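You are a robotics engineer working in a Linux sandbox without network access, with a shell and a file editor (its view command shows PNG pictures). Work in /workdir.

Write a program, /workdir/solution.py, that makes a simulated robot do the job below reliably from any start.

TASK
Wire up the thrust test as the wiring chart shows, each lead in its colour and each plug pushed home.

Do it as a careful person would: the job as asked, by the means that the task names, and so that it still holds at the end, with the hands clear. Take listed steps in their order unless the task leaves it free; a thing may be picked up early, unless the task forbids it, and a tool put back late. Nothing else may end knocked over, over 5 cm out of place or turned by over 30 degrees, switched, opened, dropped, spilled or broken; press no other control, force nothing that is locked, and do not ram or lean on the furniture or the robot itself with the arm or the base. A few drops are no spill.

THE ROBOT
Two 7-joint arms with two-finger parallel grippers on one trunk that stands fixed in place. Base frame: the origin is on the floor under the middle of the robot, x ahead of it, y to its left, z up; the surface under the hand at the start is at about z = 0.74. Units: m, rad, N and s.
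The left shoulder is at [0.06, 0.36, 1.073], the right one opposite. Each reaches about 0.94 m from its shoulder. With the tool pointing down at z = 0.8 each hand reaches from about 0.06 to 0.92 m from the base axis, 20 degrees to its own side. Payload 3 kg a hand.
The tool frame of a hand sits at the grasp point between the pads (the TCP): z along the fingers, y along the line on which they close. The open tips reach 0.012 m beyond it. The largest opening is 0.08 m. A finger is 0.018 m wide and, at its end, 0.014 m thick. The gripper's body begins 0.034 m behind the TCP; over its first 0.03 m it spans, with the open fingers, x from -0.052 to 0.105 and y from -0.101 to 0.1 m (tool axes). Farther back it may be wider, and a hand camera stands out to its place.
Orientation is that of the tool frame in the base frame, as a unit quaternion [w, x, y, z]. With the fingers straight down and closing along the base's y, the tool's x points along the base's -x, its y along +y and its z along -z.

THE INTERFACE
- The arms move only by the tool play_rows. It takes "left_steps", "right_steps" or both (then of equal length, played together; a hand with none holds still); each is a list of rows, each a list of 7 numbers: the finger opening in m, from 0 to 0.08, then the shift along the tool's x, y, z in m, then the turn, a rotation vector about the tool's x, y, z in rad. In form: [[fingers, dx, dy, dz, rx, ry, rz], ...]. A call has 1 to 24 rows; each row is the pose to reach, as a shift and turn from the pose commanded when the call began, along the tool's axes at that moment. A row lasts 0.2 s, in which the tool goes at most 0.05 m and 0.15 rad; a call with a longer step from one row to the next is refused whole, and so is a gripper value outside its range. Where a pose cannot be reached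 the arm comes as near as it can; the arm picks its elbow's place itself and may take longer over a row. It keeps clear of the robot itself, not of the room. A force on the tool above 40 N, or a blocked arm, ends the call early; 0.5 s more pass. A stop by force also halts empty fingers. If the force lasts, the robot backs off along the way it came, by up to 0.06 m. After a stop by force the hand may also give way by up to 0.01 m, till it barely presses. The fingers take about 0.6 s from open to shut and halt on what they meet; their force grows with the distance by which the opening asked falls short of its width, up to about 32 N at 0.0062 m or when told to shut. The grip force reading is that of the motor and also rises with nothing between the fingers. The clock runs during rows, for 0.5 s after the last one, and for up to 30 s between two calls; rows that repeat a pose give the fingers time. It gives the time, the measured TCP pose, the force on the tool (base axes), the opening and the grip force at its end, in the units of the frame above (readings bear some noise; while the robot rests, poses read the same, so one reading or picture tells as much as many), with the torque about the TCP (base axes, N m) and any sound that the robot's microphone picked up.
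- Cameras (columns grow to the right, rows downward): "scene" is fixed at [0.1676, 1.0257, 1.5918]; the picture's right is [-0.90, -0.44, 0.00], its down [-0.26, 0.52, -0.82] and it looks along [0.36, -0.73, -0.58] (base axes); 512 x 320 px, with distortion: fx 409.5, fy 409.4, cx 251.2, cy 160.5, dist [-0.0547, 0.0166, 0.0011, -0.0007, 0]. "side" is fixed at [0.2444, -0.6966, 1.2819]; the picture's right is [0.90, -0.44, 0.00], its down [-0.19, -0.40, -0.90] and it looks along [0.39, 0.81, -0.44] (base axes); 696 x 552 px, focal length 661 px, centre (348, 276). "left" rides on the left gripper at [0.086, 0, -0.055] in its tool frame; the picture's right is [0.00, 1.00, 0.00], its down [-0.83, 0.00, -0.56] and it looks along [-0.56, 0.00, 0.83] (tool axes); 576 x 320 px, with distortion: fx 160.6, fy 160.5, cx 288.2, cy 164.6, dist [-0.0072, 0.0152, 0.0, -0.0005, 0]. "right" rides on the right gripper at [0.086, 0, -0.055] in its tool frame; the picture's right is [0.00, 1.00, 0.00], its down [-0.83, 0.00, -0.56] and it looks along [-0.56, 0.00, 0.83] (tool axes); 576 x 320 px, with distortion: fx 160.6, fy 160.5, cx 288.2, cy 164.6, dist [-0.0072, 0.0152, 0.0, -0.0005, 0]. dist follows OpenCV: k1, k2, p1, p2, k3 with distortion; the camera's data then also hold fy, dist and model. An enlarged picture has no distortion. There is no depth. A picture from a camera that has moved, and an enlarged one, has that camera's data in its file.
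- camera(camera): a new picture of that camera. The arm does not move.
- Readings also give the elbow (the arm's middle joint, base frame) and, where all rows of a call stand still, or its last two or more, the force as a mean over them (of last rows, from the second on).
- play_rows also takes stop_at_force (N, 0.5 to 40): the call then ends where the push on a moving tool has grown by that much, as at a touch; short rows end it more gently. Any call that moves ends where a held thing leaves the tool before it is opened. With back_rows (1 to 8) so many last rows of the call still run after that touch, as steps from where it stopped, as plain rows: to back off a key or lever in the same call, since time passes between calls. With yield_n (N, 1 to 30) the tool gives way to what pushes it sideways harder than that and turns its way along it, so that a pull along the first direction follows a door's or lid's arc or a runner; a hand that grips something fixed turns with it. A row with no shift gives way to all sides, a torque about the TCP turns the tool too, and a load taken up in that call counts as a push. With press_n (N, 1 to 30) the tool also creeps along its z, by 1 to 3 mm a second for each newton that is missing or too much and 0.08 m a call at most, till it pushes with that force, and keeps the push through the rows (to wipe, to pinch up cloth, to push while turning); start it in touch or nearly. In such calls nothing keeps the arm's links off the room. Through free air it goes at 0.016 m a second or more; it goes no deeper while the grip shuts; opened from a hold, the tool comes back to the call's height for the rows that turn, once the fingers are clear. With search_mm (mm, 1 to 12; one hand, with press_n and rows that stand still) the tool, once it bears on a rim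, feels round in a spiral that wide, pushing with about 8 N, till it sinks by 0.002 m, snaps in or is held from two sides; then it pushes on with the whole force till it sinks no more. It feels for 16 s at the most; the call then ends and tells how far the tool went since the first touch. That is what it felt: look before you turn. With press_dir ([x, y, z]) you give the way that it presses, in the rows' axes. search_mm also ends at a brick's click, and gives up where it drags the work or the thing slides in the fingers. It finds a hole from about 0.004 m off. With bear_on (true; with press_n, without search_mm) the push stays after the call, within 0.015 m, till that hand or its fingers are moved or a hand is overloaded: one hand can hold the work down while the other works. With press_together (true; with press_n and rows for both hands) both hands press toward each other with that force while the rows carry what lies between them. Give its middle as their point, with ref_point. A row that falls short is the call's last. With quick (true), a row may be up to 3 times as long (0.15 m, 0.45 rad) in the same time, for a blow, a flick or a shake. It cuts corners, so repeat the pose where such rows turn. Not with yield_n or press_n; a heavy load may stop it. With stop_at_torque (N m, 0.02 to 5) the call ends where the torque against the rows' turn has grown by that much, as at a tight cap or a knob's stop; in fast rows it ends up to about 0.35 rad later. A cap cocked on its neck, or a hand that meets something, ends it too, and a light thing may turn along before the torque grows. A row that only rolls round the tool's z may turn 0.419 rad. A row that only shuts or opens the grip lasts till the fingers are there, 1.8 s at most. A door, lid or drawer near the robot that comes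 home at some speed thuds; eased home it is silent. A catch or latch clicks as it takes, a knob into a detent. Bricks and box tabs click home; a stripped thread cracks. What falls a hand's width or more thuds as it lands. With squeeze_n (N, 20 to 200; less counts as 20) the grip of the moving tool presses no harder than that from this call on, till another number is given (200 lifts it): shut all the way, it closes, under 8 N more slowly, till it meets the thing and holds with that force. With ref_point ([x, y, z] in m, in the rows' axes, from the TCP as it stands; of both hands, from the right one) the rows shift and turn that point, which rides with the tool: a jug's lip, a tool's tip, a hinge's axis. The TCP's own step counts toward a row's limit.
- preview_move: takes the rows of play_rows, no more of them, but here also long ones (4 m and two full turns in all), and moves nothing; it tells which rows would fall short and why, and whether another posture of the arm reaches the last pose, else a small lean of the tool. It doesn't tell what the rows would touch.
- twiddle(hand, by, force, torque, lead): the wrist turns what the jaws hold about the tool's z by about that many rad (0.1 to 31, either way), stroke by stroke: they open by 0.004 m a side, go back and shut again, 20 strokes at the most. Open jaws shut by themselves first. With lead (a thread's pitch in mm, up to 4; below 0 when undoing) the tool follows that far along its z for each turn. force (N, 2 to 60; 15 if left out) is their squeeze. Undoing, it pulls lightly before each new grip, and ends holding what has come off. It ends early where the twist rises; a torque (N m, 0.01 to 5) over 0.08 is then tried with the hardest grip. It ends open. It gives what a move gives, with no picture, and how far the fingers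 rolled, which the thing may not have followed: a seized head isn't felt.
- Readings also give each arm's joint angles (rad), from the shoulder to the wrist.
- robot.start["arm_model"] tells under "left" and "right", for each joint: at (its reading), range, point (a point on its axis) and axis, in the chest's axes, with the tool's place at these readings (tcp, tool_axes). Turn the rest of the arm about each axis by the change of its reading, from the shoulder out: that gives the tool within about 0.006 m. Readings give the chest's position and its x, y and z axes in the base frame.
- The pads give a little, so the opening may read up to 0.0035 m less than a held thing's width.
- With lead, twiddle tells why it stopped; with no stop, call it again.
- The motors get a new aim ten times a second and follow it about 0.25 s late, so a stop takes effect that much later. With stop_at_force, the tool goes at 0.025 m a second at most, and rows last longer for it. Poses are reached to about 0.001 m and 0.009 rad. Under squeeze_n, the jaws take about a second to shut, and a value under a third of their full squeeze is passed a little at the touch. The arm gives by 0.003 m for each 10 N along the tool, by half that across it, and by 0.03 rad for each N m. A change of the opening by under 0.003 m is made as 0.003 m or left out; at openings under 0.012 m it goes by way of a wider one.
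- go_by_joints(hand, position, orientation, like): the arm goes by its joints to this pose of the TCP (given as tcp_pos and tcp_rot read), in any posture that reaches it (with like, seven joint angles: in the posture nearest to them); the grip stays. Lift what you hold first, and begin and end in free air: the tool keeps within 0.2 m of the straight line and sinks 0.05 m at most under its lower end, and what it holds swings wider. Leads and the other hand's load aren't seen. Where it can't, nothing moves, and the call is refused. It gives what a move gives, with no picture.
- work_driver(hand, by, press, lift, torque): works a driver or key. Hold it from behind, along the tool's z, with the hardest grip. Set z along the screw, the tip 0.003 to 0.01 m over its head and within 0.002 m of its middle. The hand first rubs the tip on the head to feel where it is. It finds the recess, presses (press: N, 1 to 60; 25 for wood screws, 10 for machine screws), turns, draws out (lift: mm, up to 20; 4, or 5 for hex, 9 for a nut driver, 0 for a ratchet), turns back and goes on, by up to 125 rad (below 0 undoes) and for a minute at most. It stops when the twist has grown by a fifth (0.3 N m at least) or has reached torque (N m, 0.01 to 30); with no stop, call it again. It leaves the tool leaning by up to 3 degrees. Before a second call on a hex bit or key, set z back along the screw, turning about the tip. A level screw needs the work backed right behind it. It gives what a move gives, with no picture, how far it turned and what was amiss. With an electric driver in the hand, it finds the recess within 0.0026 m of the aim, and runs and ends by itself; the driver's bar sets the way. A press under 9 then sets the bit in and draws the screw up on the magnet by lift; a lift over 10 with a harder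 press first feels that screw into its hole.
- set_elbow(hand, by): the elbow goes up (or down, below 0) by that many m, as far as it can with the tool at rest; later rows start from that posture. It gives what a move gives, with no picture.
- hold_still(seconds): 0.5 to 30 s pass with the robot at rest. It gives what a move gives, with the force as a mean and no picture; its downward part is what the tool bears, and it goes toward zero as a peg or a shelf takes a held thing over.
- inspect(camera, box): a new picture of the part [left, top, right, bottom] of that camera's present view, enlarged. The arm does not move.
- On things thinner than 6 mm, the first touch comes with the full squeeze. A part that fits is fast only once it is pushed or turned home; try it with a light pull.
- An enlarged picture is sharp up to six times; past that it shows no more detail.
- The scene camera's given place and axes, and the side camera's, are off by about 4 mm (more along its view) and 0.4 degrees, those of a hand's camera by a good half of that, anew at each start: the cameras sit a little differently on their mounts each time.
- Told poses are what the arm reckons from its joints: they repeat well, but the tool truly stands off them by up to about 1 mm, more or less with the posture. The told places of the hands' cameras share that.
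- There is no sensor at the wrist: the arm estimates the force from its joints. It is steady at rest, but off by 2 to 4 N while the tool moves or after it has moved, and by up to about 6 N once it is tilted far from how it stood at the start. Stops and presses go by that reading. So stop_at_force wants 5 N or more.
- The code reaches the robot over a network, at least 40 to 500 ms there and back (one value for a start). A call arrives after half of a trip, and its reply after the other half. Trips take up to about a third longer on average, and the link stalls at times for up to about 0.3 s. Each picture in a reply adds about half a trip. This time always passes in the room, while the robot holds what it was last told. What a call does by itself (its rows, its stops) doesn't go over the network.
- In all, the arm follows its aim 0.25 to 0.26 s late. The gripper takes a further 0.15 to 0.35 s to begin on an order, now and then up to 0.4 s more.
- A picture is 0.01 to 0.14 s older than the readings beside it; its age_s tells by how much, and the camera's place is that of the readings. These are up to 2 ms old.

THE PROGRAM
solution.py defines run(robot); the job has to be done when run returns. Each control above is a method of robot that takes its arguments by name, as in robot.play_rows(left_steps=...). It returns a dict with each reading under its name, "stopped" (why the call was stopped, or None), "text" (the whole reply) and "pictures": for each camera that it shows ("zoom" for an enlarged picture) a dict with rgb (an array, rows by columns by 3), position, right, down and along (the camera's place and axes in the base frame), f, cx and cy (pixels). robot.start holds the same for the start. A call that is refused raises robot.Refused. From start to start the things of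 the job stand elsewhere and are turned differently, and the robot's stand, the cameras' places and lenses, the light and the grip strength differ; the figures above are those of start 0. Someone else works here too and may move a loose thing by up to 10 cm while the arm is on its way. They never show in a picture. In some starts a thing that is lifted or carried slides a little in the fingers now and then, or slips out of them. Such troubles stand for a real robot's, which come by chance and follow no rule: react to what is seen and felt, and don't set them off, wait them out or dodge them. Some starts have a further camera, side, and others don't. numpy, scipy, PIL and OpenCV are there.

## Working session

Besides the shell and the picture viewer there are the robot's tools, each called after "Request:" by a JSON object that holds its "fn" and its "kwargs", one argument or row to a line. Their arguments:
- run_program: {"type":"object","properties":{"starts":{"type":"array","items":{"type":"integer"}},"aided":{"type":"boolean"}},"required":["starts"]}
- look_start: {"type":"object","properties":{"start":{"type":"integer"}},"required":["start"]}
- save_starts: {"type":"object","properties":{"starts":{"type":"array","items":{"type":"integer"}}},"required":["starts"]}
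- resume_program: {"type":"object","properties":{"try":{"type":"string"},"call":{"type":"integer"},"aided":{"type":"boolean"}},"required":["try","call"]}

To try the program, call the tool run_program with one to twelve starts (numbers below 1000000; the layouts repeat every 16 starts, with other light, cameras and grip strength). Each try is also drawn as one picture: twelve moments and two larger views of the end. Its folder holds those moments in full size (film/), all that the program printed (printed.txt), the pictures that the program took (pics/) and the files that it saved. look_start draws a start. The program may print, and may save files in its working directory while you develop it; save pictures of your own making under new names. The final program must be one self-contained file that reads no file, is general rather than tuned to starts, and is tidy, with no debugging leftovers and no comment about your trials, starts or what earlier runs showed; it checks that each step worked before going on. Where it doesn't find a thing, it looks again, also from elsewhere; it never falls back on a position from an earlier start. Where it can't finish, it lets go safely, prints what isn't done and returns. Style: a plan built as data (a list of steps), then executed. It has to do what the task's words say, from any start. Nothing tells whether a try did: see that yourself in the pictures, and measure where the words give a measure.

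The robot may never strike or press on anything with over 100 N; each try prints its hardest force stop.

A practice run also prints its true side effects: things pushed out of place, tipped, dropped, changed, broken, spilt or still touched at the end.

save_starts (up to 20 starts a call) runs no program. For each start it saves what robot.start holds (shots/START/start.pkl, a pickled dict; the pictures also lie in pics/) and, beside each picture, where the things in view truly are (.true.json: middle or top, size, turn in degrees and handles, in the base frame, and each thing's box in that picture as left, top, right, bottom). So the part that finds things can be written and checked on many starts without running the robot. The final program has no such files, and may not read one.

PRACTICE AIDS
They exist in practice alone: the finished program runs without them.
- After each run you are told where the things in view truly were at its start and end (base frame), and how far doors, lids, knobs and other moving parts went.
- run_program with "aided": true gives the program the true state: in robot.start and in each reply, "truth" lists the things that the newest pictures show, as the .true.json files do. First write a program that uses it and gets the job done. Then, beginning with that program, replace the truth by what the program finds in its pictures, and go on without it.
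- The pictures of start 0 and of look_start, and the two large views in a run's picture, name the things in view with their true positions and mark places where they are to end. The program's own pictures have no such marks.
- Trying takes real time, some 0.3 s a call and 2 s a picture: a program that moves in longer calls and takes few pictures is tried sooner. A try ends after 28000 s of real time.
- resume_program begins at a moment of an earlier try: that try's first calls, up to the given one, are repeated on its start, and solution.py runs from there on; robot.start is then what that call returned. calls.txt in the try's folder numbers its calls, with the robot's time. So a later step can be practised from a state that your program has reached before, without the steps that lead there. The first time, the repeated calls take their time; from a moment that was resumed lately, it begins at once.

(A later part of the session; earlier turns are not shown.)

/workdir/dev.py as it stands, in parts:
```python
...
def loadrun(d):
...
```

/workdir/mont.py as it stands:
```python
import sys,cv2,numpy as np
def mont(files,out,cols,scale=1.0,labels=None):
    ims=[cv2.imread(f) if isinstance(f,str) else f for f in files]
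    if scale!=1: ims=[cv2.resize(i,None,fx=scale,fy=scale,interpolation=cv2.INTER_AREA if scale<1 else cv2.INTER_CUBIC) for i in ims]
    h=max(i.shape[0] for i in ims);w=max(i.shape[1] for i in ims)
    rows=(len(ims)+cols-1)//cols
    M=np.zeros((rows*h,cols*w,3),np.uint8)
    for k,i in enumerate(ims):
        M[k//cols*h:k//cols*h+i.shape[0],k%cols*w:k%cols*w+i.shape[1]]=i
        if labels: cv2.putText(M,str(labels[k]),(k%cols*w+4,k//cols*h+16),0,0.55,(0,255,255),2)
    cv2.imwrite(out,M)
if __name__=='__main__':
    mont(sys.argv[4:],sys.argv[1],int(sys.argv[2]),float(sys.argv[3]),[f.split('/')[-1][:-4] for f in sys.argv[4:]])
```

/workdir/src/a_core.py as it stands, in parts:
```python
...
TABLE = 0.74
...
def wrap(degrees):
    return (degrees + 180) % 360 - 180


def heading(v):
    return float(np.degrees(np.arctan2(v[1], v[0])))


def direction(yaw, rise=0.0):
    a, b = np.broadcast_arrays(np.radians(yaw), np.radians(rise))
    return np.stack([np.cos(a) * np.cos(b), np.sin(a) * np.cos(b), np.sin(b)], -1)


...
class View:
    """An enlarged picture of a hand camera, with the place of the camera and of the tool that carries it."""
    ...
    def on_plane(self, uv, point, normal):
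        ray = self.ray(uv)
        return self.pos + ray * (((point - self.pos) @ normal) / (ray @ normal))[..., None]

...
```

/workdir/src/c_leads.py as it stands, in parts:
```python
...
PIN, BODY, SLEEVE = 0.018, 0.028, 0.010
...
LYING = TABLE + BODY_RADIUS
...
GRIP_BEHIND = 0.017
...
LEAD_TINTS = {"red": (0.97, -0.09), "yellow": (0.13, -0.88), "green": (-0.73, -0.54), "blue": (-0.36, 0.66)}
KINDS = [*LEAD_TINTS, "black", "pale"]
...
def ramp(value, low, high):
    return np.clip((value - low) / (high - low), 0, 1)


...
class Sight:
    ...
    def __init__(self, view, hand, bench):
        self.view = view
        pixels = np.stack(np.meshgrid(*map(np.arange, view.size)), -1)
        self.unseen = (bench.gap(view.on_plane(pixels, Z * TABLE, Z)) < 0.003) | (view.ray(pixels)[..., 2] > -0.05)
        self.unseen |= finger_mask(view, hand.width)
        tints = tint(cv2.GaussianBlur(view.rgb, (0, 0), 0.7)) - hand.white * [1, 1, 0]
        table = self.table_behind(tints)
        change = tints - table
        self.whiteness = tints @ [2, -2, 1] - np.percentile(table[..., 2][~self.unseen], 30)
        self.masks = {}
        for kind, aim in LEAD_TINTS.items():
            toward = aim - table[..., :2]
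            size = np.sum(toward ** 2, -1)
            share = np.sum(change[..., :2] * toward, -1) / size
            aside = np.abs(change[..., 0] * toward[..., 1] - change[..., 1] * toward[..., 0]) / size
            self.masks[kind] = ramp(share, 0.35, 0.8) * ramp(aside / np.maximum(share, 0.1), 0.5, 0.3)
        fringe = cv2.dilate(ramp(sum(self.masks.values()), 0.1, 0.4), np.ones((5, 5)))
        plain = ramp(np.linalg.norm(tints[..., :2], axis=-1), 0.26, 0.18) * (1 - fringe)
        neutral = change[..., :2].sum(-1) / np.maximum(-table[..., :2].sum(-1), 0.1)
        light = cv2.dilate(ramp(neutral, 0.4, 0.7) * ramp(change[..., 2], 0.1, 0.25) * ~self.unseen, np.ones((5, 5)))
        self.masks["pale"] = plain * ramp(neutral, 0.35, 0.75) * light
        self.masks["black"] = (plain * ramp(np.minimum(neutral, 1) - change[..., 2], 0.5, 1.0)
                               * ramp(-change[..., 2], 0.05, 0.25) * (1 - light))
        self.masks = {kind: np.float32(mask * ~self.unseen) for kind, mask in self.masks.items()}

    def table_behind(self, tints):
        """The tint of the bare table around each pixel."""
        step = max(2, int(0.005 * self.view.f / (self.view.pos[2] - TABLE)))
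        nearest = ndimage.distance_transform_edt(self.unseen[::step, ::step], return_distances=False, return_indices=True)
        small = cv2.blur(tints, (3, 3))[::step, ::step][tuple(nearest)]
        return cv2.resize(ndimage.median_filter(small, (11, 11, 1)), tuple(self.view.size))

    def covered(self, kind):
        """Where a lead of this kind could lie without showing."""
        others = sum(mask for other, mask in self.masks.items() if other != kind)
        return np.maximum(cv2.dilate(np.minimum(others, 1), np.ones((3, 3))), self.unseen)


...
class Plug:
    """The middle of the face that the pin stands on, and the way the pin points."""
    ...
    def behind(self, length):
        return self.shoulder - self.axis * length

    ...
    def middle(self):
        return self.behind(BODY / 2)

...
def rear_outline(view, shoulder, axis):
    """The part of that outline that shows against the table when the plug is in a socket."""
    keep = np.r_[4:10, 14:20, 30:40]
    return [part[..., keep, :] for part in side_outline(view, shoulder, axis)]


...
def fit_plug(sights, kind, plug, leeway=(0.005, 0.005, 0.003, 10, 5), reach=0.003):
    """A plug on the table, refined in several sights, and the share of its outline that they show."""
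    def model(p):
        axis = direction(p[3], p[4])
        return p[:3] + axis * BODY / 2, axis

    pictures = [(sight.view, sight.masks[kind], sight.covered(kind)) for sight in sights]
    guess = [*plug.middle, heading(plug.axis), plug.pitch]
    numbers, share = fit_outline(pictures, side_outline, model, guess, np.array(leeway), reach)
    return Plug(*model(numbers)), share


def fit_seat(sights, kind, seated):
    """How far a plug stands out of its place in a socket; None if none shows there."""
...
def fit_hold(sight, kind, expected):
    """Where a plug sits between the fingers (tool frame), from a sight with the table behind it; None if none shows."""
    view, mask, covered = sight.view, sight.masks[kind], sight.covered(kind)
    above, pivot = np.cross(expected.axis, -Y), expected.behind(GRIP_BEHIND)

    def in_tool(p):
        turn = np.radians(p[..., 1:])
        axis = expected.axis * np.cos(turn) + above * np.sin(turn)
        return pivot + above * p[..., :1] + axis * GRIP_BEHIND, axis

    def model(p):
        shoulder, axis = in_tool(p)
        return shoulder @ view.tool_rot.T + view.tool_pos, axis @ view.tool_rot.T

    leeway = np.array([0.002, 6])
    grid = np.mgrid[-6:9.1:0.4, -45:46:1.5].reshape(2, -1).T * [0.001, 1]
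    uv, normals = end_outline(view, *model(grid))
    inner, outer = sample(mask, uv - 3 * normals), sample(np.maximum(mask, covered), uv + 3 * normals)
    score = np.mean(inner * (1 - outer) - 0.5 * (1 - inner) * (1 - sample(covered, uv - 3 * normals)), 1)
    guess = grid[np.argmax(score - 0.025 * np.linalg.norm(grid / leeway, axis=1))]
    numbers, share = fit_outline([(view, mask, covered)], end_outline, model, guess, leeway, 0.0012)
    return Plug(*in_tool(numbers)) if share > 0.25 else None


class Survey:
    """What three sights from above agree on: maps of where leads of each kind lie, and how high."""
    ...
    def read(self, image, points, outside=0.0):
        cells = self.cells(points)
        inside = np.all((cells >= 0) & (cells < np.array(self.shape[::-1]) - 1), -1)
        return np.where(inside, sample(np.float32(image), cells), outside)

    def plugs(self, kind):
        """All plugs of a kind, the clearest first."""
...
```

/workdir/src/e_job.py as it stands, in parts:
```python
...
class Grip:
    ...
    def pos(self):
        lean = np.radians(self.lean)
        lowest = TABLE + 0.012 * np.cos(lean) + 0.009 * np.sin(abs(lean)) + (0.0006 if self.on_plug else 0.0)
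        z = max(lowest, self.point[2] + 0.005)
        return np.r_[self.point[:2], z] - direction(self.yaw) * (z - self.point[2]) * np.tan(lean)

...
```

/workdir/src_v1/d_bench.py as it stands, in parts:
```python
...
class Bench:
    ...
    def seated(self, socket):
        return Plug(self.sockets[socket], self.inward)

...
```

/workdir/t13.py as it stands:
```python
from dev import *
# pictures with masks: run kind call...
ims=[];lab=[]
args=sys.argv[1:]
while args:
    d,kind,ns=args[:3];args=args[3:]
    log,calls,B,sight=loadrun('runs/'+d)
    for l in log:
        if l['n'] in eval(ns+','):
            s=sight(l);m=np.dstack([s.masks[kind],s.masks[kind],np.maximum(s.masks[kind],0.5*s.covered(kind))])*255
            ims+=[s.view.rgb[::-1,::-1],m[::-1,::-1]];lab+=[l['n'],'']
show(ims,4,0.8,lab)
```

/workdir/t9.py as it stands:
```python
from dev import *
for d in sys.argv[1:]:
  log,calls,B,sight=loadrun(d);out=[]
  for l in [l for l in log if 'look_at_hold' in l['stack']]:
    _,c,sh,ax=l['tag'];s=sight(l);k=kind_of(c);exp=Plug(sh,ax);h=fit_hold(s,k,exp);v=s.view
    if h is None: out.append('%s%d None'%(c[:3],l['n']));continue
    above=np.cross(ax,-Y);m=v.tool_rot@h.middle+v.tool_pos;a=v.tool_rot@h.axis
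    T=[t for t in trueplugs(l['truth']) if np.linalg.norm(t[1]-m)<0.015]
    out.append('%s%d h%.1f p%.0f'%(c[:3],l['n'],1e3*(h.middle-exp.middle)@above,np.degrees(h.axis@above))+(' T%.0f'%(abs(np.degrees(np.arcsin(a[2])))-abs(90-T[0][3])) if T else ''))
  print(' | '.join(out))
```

View /workdir/v/a.png

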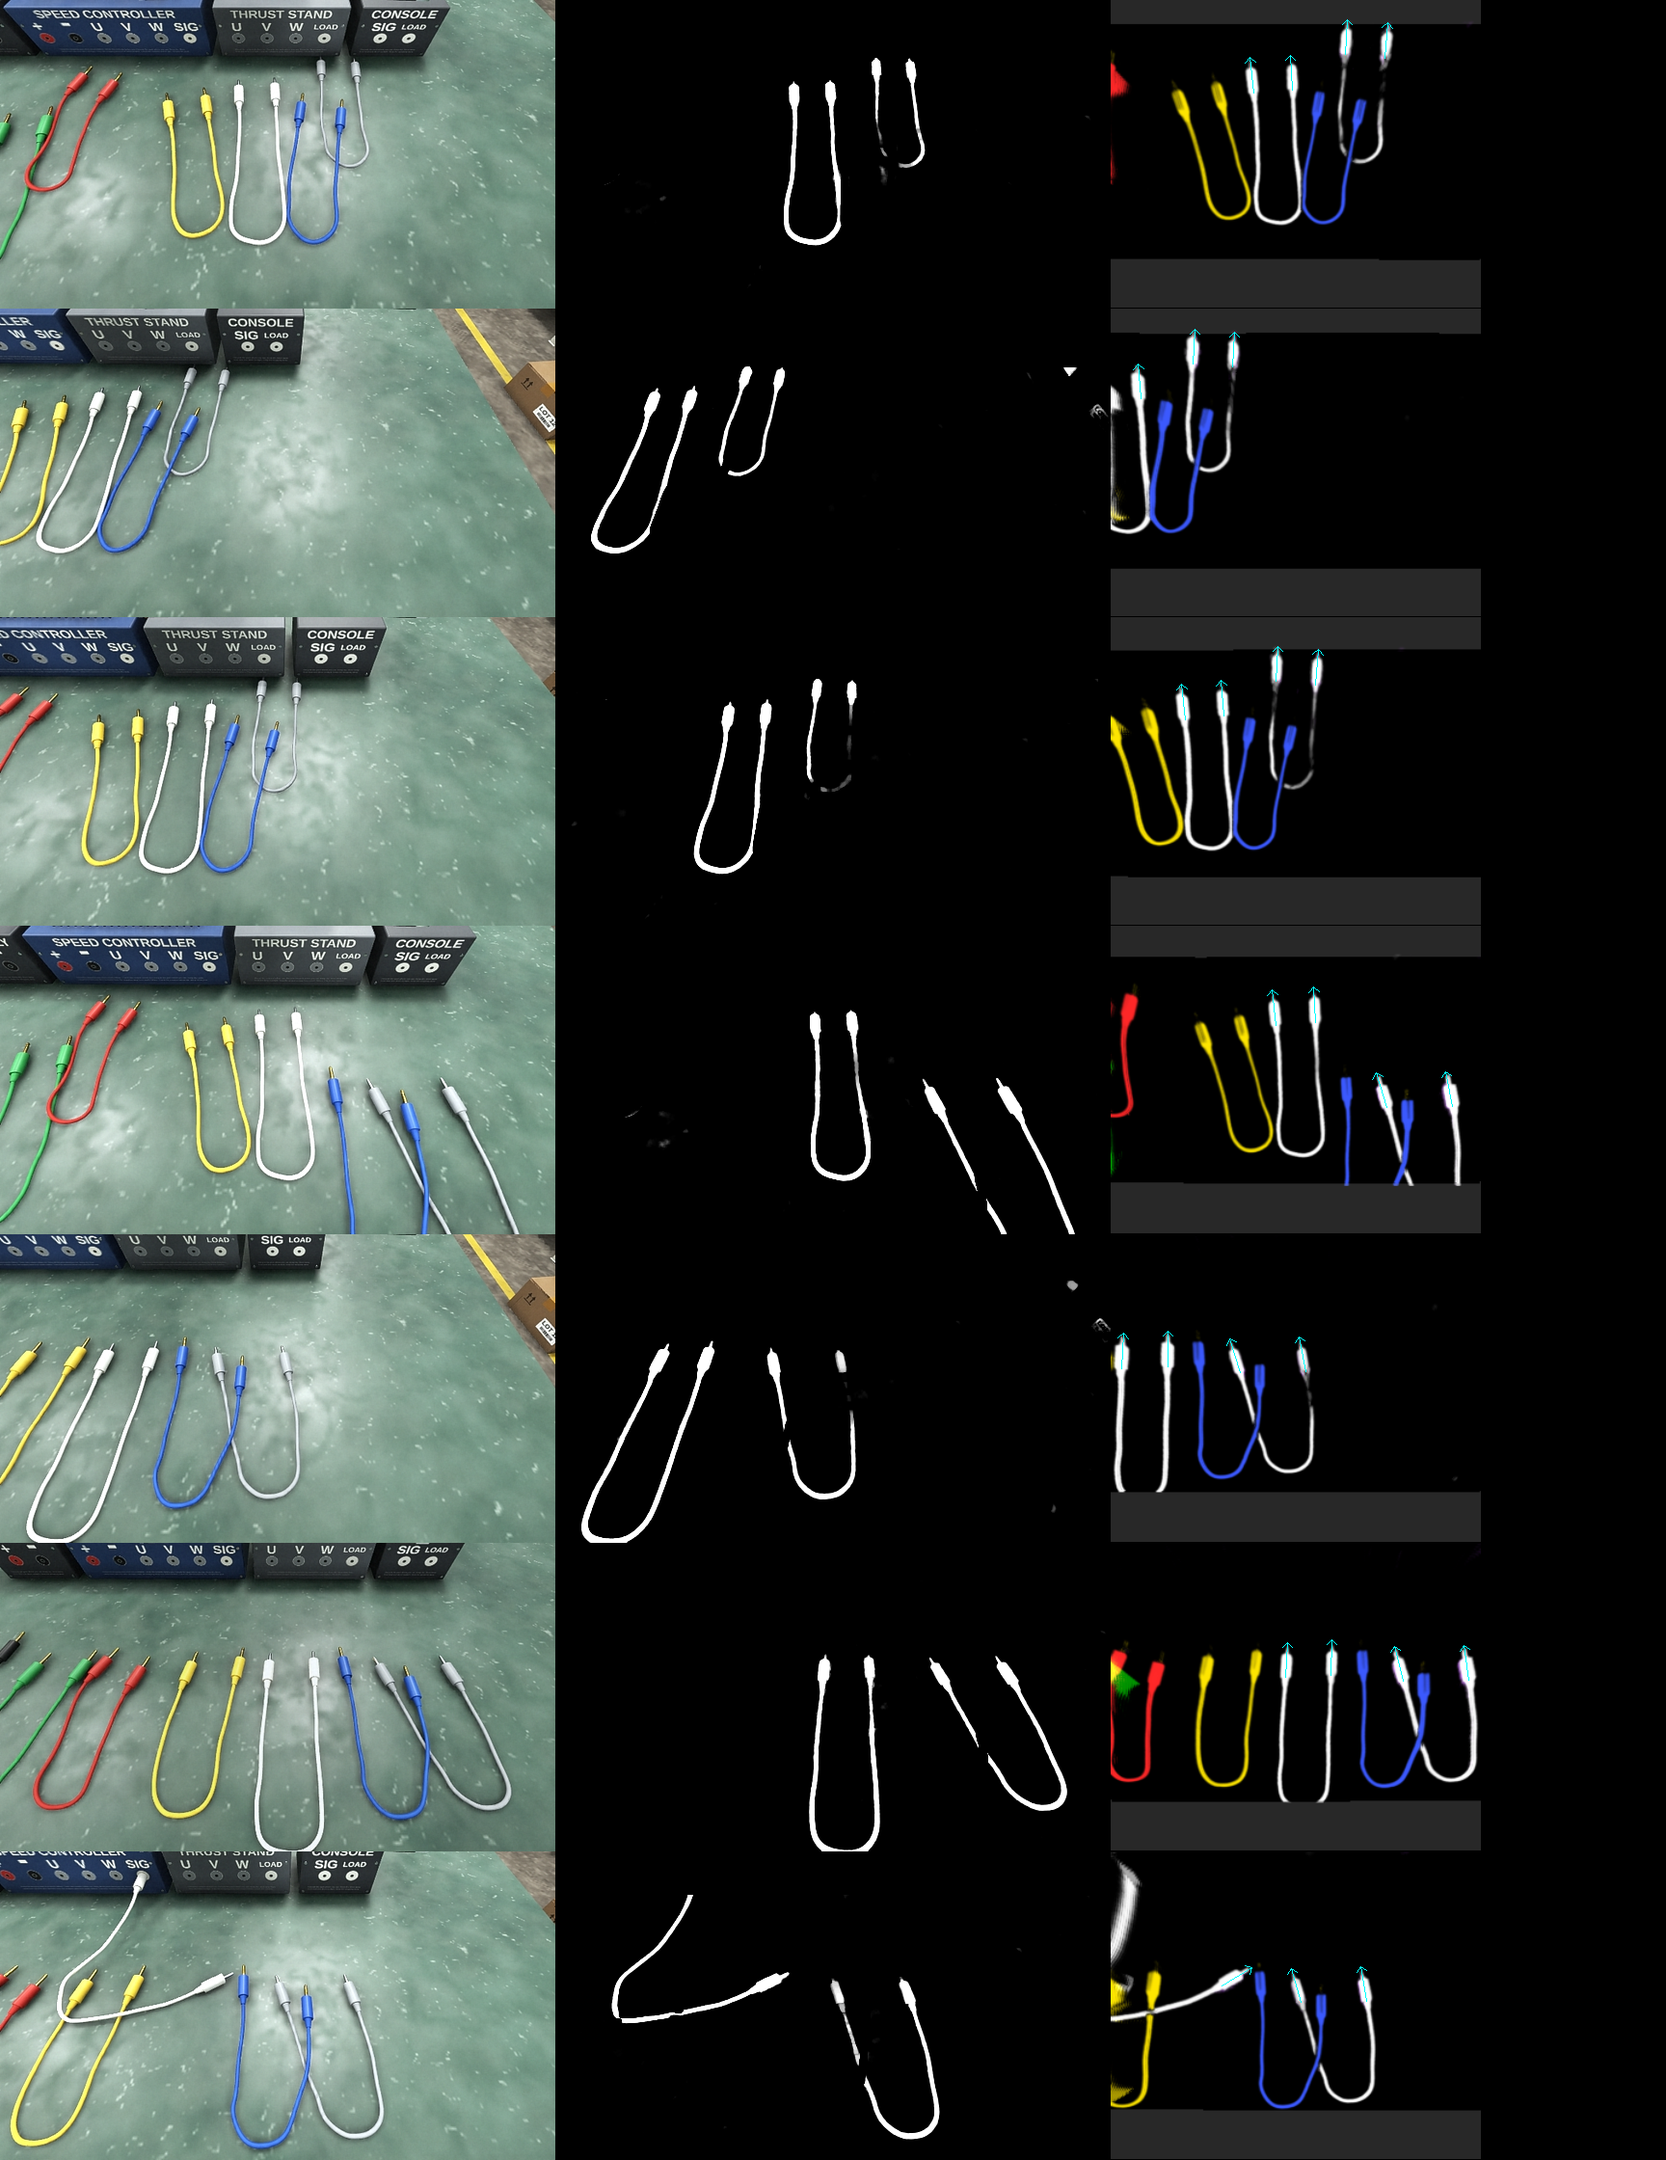

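```bash
cd /workdir && cat > t14.py <<'EOF'
from dev import *
for d in sys.argv[1:]:
    log,calls,B,sight=loadrun(d);C={c['n']:c for c in calls}
    last=[l for l in log if l['truth']]
    print(d,[ (t['name'],t.get('centre')) for t in last[-1]['truth'] if 'plug' not in t['name'] and 'lead' not in t['name']][:3])
    for l in log:
        if 'insert' in l['stack'][:3] and l['n']+1 in C and 'stop_at_force' in C[l['n']+1]['args']:
            v=View(l['pic'],np.zeros(3));T=[t for t in l['truth'] if t['name'].endswith('plug') and np.linalg.norm(np.array(t['centre'])-v.tool_pos)<0.022]
            k=int(np.argmin(np.abs(B.sockets[:,1]-v.tool_pos[1])))
            if not T: continue
            t=T[0];c=np.array(t['centre']);yaw=t['yaw']
            ax=direction(yaw+90,90-t['tilt'])
            if ax[0]<0: ax=-ax
            tip=c+ax*t['size'][2]/2
            r=C[l['n']+1]['reply'];s=l['side']
            print(l['n'],t['name'][:6],k,s,'c',c,'yaw',yaw,'tilt',t['tilt'],'tip z err %.1f'%((tip[2]-0.78)*1e3),'tip y - tcp y %.1f'%((tip[1]-v.tool_pos[1])*1e3),'y vs B %.1f'%((tip[1]-B.sockets[k,1])*1e3),'Bz %.4f'%B.sockets[k,2],'| went %.1f'%((r[s+'_tcp_pos'][0]-v.tool_pos[0])*1e3))
EOF
python3 t14.py runs/011_start3 runs/011_start21
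```

```text
runs/011_start3 []
231 white  7 left c [0.776 0.038 0.779] yaw -90.0 tilt 91 tip z err -1.5 tip y - tcp y 0.1 y vs B 0.9 Bz 0.7801 | went 15.4
255 white  12 right c [ 0.775 -0.249  0.778] yaw -89.0 tilt 93 tip z err -3.4 tip y - tcp y 1.0 y vs B 0.9 Bz 0.7796 | went 16.4
264 white  12 right c [ 0.774 -0.249  0.78 ] yaw -90.0 tilt 89 tip z err 0.5 tip y - tcp y 0.7 y vs B 0.4 Bz 0.7796 | went 17.9
288 yellow 8 right c [ 0.777 -0.037  0.78 ] yaw -90.0 tilt 92 tip z err -1.0 tip y - tcp y 0.1 y vs B -1.4 Bz 0.7802 | went 16.0
313 yellow 4 left c [0.778 0.166 0.779] yaw -90.0 tilt 91 tip z err -1.5 tip y - tcp y 0.2 y vs B -0.1 Bz 0.7801 | went 16.4
410 black  3 left c [0.777 0.209 0.78 ] yaw -90.0 tilt 96 tip z err -2.9 tip y - tcp y -0.1 y vs B -0.1 Bz 0.7801 | went 4.7
420 black  3 left c [0.765 0.209 0.786] yaw -89.0 tilt 100 tip z err 1.1 tip y - tcp y -0.1 y vs B 0.3 Bz 0.7801 | went 16.7
454 black  3 left c [0.778 0.209 0.783] yaw -85.0 tilt 106 tip z err -4.7 tip y - tcp y 2.3 y vs B 2.2 Bz 0.7801 | went 3.9
462 black  3 left c [0.776 0.21  0.787] yaw -83.0 tilt 123 tip z err -8.2 tip y - tcp y 3.1 y vs B 3.7 Bz 0.7801 | went 9.4
497 black  3 left c [0.778 0.209 0.782] yaw -70.0 tilt 100 tip z err -2.9 tip y - tcp y 8.9 y vs B 9.3 Bz 0.7801 | went 3.6
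505 black  3 left c [0.777 0.209 0.784] yaw -57.0 tilt 110 tip z err -5.6 tip y - tcp y 14.7 y vs B 14.2 Bz 0.7801 | went 5.7
550 red pl 0 left c [0.781 0.376 0.779] yaw -90.0 tilt 91 tip z err -1.5 tip y - tcp y -0.5 y vs B -0.2 Bz 0.7795 | went 8.0
594 red pl 2 left c [0.778 0.252 0.779] yaw 112.0 tilt 94 tip z err 1.0 tip y - tcp y 10.3 y vs B 10.3 Bz 0.7801 | went 9.1
621 green  10 right c [ 0.778 -0.123  0.779] yaw -90.0 tilt 90 tip z err -1.0 tip y - tcp y 0.0 y vs B -1.4 Bz 0.7802 | went 16.1
664 green  5 left c [0.777 0.122 0.779] yaw -90.0 tilt 91 tip z err -1.5 tip y - tcp y -0.4 y vs B -1.1 Bz 0.7801 | went 16.2
runs/011_start21 []
222 white  7 left c [0.774 0.037 0.779] yaw -90.0 tilt 91 tip z err -1.5 tip y - tcp y 0.1 y vs B 0.9 Bz 0.7799 | went 15.1
247 white  12 right c [ 0.774 -0.249  0.779] yaw -89.0 tilt 95 tip z err -3.3 tip y - tcp y 0.0 y vs B 0.0 Bz 0.7800 | went 16.9
271 yellow 8 right c [ 0.777 -0.036  0.781] yaw -90.0 tilt 90 tip z err 1.0 tip y - tcp y -0.9 y vs B 0.6 Bz 0.7803 | went 17.2
315 yellow 4 left c [0.777 0.165 0.78 ] yaw -90.0 tilt 90 tip z err 0.0 tip y - tcp y -0.2 y vs B -0.1 Bz 0.7799 | went 12.0
411 black  3 left c [0.778 0.209 0.78 ] yaw -90.0 tilt 95 tip z err -2.4 tip y - tcp y 0.7 y vs B 0.9 Bz 0.7799 | went 4.0
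421 black  3 left c [0.777 0.208 0.781] yaw -89.0 tilt 97 tip z err -2.4 tip y - tcp y 0.3 y vs B 0.4 Bz 0.7799 | went 4.9
450 black  3 left c [0.777 0.208 0.78 ] yaw -90.0 tilt 95 tip z err -2.4 tip y - tcp y -0.1 y vs B -0.1 Bz 0.7799 | went 12.3
475 black  1 left c [0.779 0.332 0.78 ] yaw -90.0 tilt 94 tip z err -2.0 tip y - tcp y -0.0 y vs B -0.2 Bz 0.7792 | went 9.2
516 red pl 0 left c [0.778 0.376 0.779] yaw -90.0 tilt 91 tip z err -1.5 tip y - tcp y -0.2 y vs B 0.8 Bz 0.7792 | went 11.4
541 red pl 2 left c [0.778 0.252 0.779] yaw -91.0 tilt 88 tip z err -0.0 tip y - tcp y 0.2 y vs B 0.4 Bz 0.7799 | went 3.3
568 green  10 right c [ 0.776 -0.122  0.78 ] yaw -90.0 tilt 90 tip z err 0.0 tip y - tcp y -0.5 y vs B 0.6 Bz 0.7803 | went 6.8
646 green  5 left c [0.776 0.123 0.78 ] yaw -90.0 tilt 91 tip z err -0.5 tip y - tcp y 0.1 y vs B 0.9 Bz 0.7799 | went 12.6
```

```bash
cd /workdir && python3 t13.py 011_start21 yellow 686,688 011_start21 green 674,676 011_start21 green 695 011_start21 black 666 011_start3 blue 700 011_start3 pale 710
```

```text
(no output)
```

View /workdir/v/a.png

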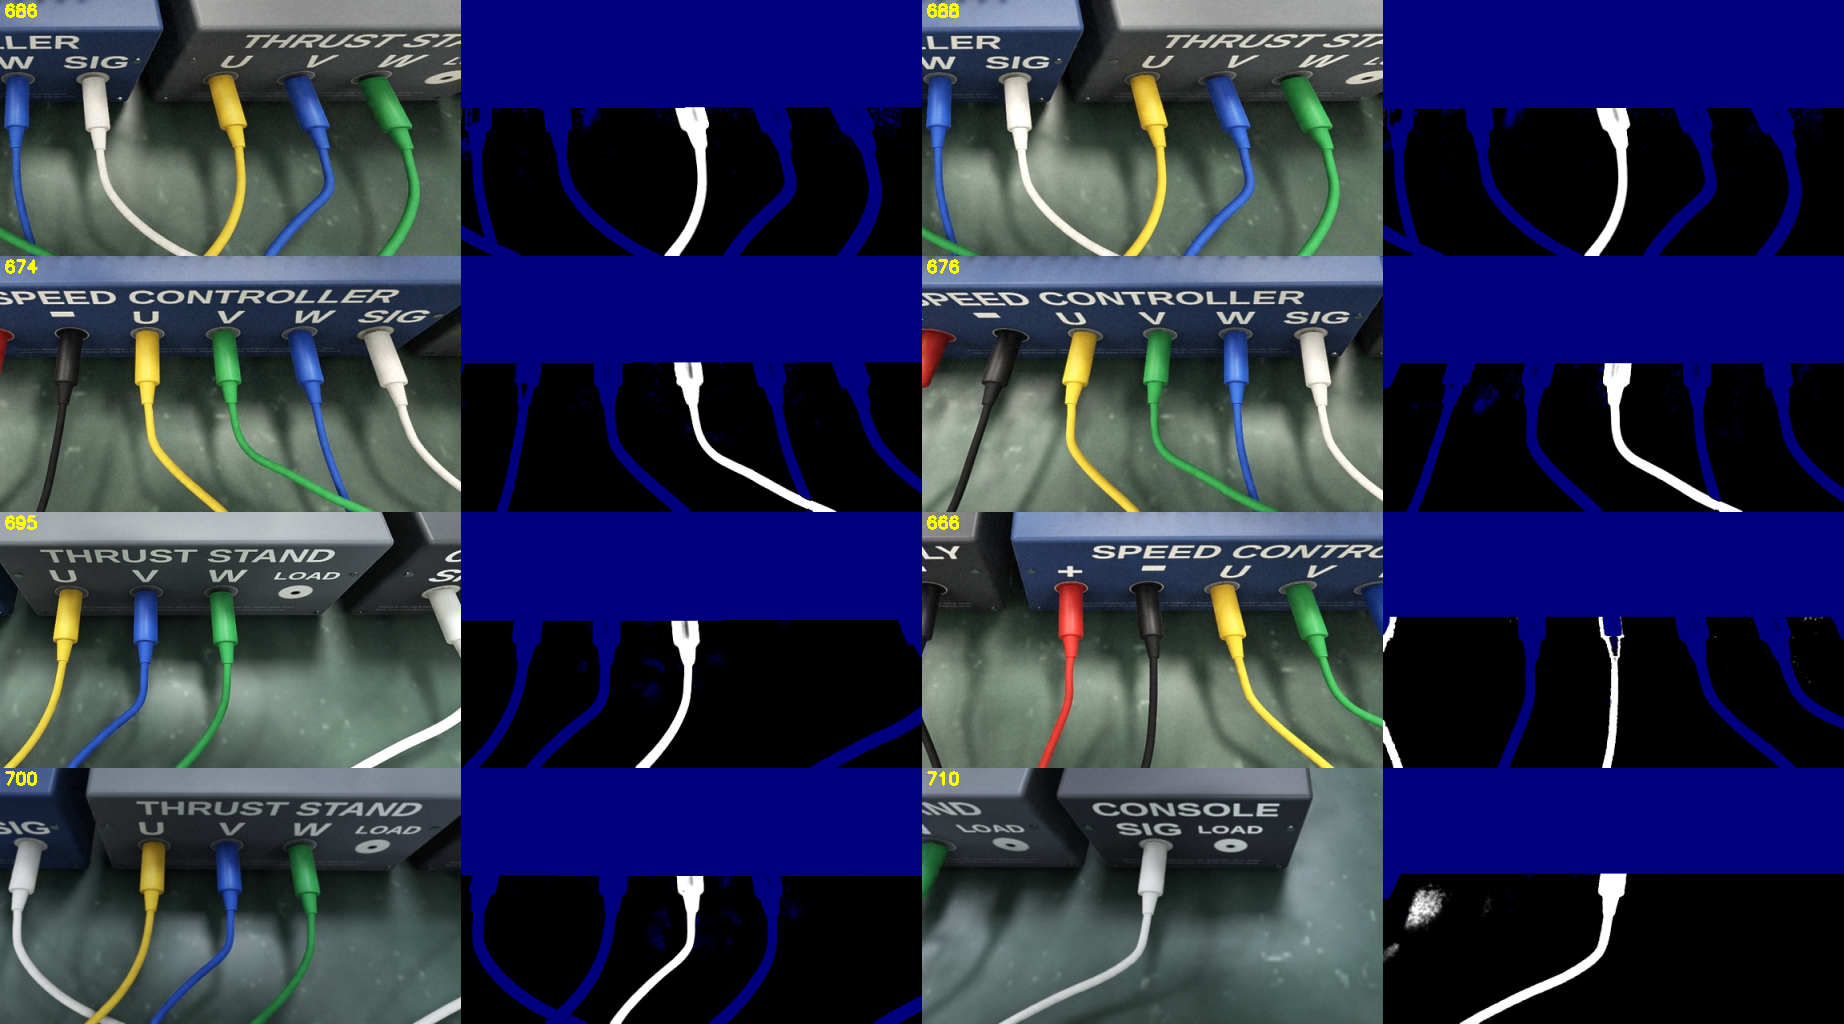

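```bash
cd /workdir && python3 - <<'EOF'
p='/workdir/src/c_leads.py';s=open(p).read()
s=s.replace('''        light = cv2.dilate(ramp(neutral, 0.4, 0.7) * ramp(change[..., 2], 0.1, 0.25) * ~self.unseen, np.ones((5, 5)))
''','''        flank = cv2.getStructuringElement(cv2.MORPH_ELLIPSE, (2 * self.pixels(0.0025) + 1,) * 2)
        light = cv2.dilate(ramp(neutral, 0.4, 0.7) * ramp(change[..., 2], 0.1, 0.25) * ~self.unseen, flank)
''')
s=s.replace('''    def table_behind(self, tints):
        """The tint of the bare table around each pixel."""
        step = max(2, int(0.005 * self.view.f / (self.view.pos[2] - TABLE)))
''','''    def pixels(self, length):
        """How many pixels a length on the table spans."""
        return max(2, int(length * self.view.f / (self.view.pos[2] - TABLE)))

    def table_behind(self, tints):
        """The tint of the bare table around each pixel."""
        step = self.pixels(0.005)
''')
s=s.replace('''    def covered(self, kind):
        """Where a lead of this kind could lie without showing."""
        others = sum(mask for other, mask in self.masks.items() if other != kind)
        return np.maximum(cv2.dilate(np.minimum(others, 1), np.ones((3, 3))), self.unseen)
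''','''    def covered(self, *kinds):
        """Where a lead of these kinds could lie without showing."""
        others = sum(mask for other, mask in self.masks.items() if other not in kinds)
        return np.maximum(cv2.dilate(np.minimum(others, 1), np.ones((3, 3))), self.unseen)

    def shape(self, kind):
        """The view, mask and cover to fit an outline to. A black plug has light spots, and a pale one dark flanks."""
        kinds = [kind] if kind in LEAD_TINTS else ["black", "pale"]
        return self.view, np.minimum(sum(self.masks[kind] for kind in kinds), 1), self.covered(*kinds)
''')
s=s.replace("    pictures = [(sight.view, sight.masks[kind], sight.covered(kind)) for sight in sights]\n","    pictures = [sight.shape(kind) for sight in sights]\n")
s=s.replace("view, mask, covered = sight.view, sight.masks[kind], sight.covered(kind)","view, mask, covered = sight.shape(kind)")
s=s.replace("keep = np.r_[4:10, 14:20, 30:40]","keep = np.r_[5:10, 15:20, 30:33, 37:40]")
open(p,'w').write(s)
EOF
cat > t15.py <<'EOF'
from dev import *
# re-evaluate close-up fits, holds and seats on logged runs
for d in sys.argv[1:]:
    log,calls,B,sight=loadrun(d)
    L=[l for l in log if 'take' in l['stack']];out=[]
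    S=[l for l in log if 'survey' in l['stack']]
    for a,b in zip(L[::2],L[1::2]):
        t=[l for l in S if l['n']<a['n']][-3:];ss=[sight(l) for l in t]
        c=np.mean([s.view.pos for s in (ss[0],ss[2])],0)+0.04*B.inward
        sv=Survey(ss,c,(0.4,0.48));sa,sb=sight(a),sight(b)
        P=[(np.linalg.norm((p.behind(GRIP_BEHIND)-sb.view.tool_pos)[:2]),k,p) for k in KINDS for p in sv.plugs(k)]
        if not P: out.append('%d none'%a['n']);continue
        dist,k,p=min(P,key=lambda x:x[0])
        lv=direction(heading(p.axis));p=Plug(np.r_[p.middle[:2],LYING]+lv*BODY/2,lv)
        q,share=fit_plug([sa,sb],k,p,(0.005,0.005,0.0005,8,1.5),0.005)
        out.append('%d %s d%.0f s%.2f m%.1f y%.0f'%(a['n'],k[:3],dist*1e3,share,1e3*np.linalg.norm(q.middle-p.middle),wrap(heading(q.axis)-heading(p.axis))))
    print(' | '.join(out))
    L=[l for l in log if 'stands_out' in l['stack']]
    chart={0:'red',2:'red',1:'black',3:'black',4:'yellow',8:'yellow',5:'green',10:'green',6:'blue',9:'blue'}
    for a,b in zip(L[::2],L[1::2]):
        sa,sb=sight(a),sight(b);c=sb.view.on_plane(sb.view.size/2,Z*0.78,Z);k=int(np.argmin(np.abs(B.sockets[:,1]-c[1])))
        fit_seat([sa,sb],chart.get(k,'pale'),B.seated(k))
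EOF
python3 t15.py runs/011_start3 runs/011_start21; python3 t9.py runs/011_start3 runs/011_start21
```

```text
185 pal d3 s0.65 m2.1 y-1 | 197 pal d2 s0.70 m1.7 y-0 | 209 pal d3 s0.66 m1.2 y-1 | 222 pal d2 s0.66 m1.9 y-0 | 246 pal d3 s0.60 m0.8 y0 | 279 yel d4 s0.75 m0.7 y-0 | 304 yel d4 s0.76 m1.8 y0 | 330 blu d3 s0.81 m1.2 y-0 | 357 blu d1 s0.74 m3.1 y-0 | 376 blu d4 s0.64 m0.5 y-2 | 401 bla d4 s0.78 m1.2 y1 | 445 bla d3 s0.80 m3.2 y0 | 488 bla d3 s0.79 m1.9 y-0 | 540 red d4 s0.75 m0.9 y-1 | 565 red d1 s0.75 m4.0 y-0 | 585 red d2 s0.75 m2.9 y-1 | 611 gre d3 s0.80 m1.7 y0 | 636 gre d1 s0.79 m1.4 y-1 | 655 gre d4 s0.81 m0.7 y-0
   seat red out 1.2 share 0.81 [0.81, 0.81, 0.22, 0.25, 0.16]
   seat red out 0.1 share 0.81 [0.81, 0.75, 0.25, 0.06, 0.09]
   seat yellow out 0.7 share 0.69 [0.5, 0.69, 0.22, 0.31, 0.03]
   seat green out 0.6 share 0.62 [0.62, 0.59, 0.22, 0.28, 0.06]
   seat blue out 0.4 share 0.66 [0.66, 0.59, 0.16, 0.19, 0.12]
   seat pale out 0.0 share 0.84 [0.84, 0.69, 0.22, 0.19, 0.19]
   seat yellow out -0.0 share 0.47 [0.47, 0.41, 0.31, 0.06, 0.06]
   seat blue out -0.9 share 0.50 [0.5, 0.41, 0.34, 0.12, 0.12]
   seat green out 0.5 share 0.53 [0.5, 0.53, 0.22, 0.16, 0.06]
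   seat pale out -0.5 share 0.62 [0.62, 0.41, 0.31, 0.12, 0.06]
176 pal d3 s0.81 m1.3 y0 | 188 pal d3 s0.84 m0.3 y0 | 200 pal d3 s0.84 m0.6 y-0 | 213 pal d2 s0.66 m1.6 y0 | 238 pal d3 s0.81 m0.5 y-0 | 262 yel d4 s0.76 m0.4 y0 | 286 yel d1 s0.68 m0.7 y0 | 306 yel d4 s0.69 m1.3 y1 | 332 blu d3 s0.78 m1.4 y-1 | 359 blu d1 s0.74 m1.0 y-0 | 378 blu d4 s0.66 m0.7 y-1 | 402 bla d4 s0.75 m1.7 y0 | 441 bla d5 s0.74 m1.0 y-0 | 466 bla d4 s0.74 m1.6 y0 | 506 red d4 s0.79 m1.5 y0 | 531 red d2 s0.71 m4.8 y-0 | 558 gre d3 s0.71 m2.8 y1 | 584 gre d1 s0.82 m3.4 y0 | 618 gre d1 s0.78 m3.3 y0 | 637 gre d4 s0.74 m2.1 y1
   seat red out 0.4 share 0.88 [0.88, 0.81, 0.19, 0.12, 0.12]
   seat black out -0.2 share 0.81 [0.81, 0.53, 0.19, 0.12, 0.12]
   seat red out 0.1 share 0.84 [0.84, 0.81, 0.22, 0.12, 0.12]
   seat black out -0.9 share 0.94 [0.94, 0.72, 0.19, 0.12, 0.06]
   seat yellow out 0.6 share 0.75 [0.5, 0.75, 0.22, 0.41, 0.06]
   seat green out -0.1 share 0.53 [0.53, 0.47, 0.22, 0.06, 0.06]
   seat blue out -0.3 share 0.72 [0.72, 0.69, 0.19, 0.16, 0.12]
   seat pale out -0.3 share 0.91 [0.91, 0.78, 0.25, 0.12, 0.09]
   seat yellow out 2.2 share 0.47 [0.34, 0.47, 0.22, 0.06, 0.06]
   seat blue out 1.0 share 0.66 [0.62, 0.66, 0.25, 0.22, 0.06]
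   seat green out 2.0 share 0.56 [0.56, 0.53, 0.28, 0.22, 0.09]
   seat pale out -0.1 share 0.81 [0.81, 0.78, 0.22, 0.12, 0.06]
whi229 h0.1 p-2 T1 | whi253 h0.1 p0 T1 | whi262 h0.9 p-3 T-1 | yel286 h-0.2 p-2 T-0 | yel311 h-0.3 p-6 T1 | blu338 h0.0 p-4 | blu383 h-0.2 p-2 | bla408 h1.3 p4 T7 | bla418 h0.3 p-13 T-5 | bla452 h-0.3 p-5 T3 | bla460 h1.2 p1 T33 | bla495 h1.5 p7 T10 | bla503 h-2.7 p-16 T2 | red548 h0.5 p-2 T1 | red592 h-0.1 p-5 T2 | gre619 h0.6 p-3 T0 | gre662 h-0.2 p-2 T0
whi220 h0.2 p-7 T1 | whi245 h0.7 p-0 T1 | yel269 h0.5 p-3 T-0 | yel313 h0.3 p-2 T0 | blu340 h-0.2 p-4 | blu385 h0.2 p-3 | bla409 h1.2 p1 T5 | bla419 h-0.7 p-4 T1 | bla448 h0.5 p4 T5 | bla473 h0.2 p3 T4 | red514 h0.1 p-3 T1 | red539 h0.3 p-3 T-2 | gre566 h0.5 p-3 T-0 | gre644 h0.6 p-2 T1
```

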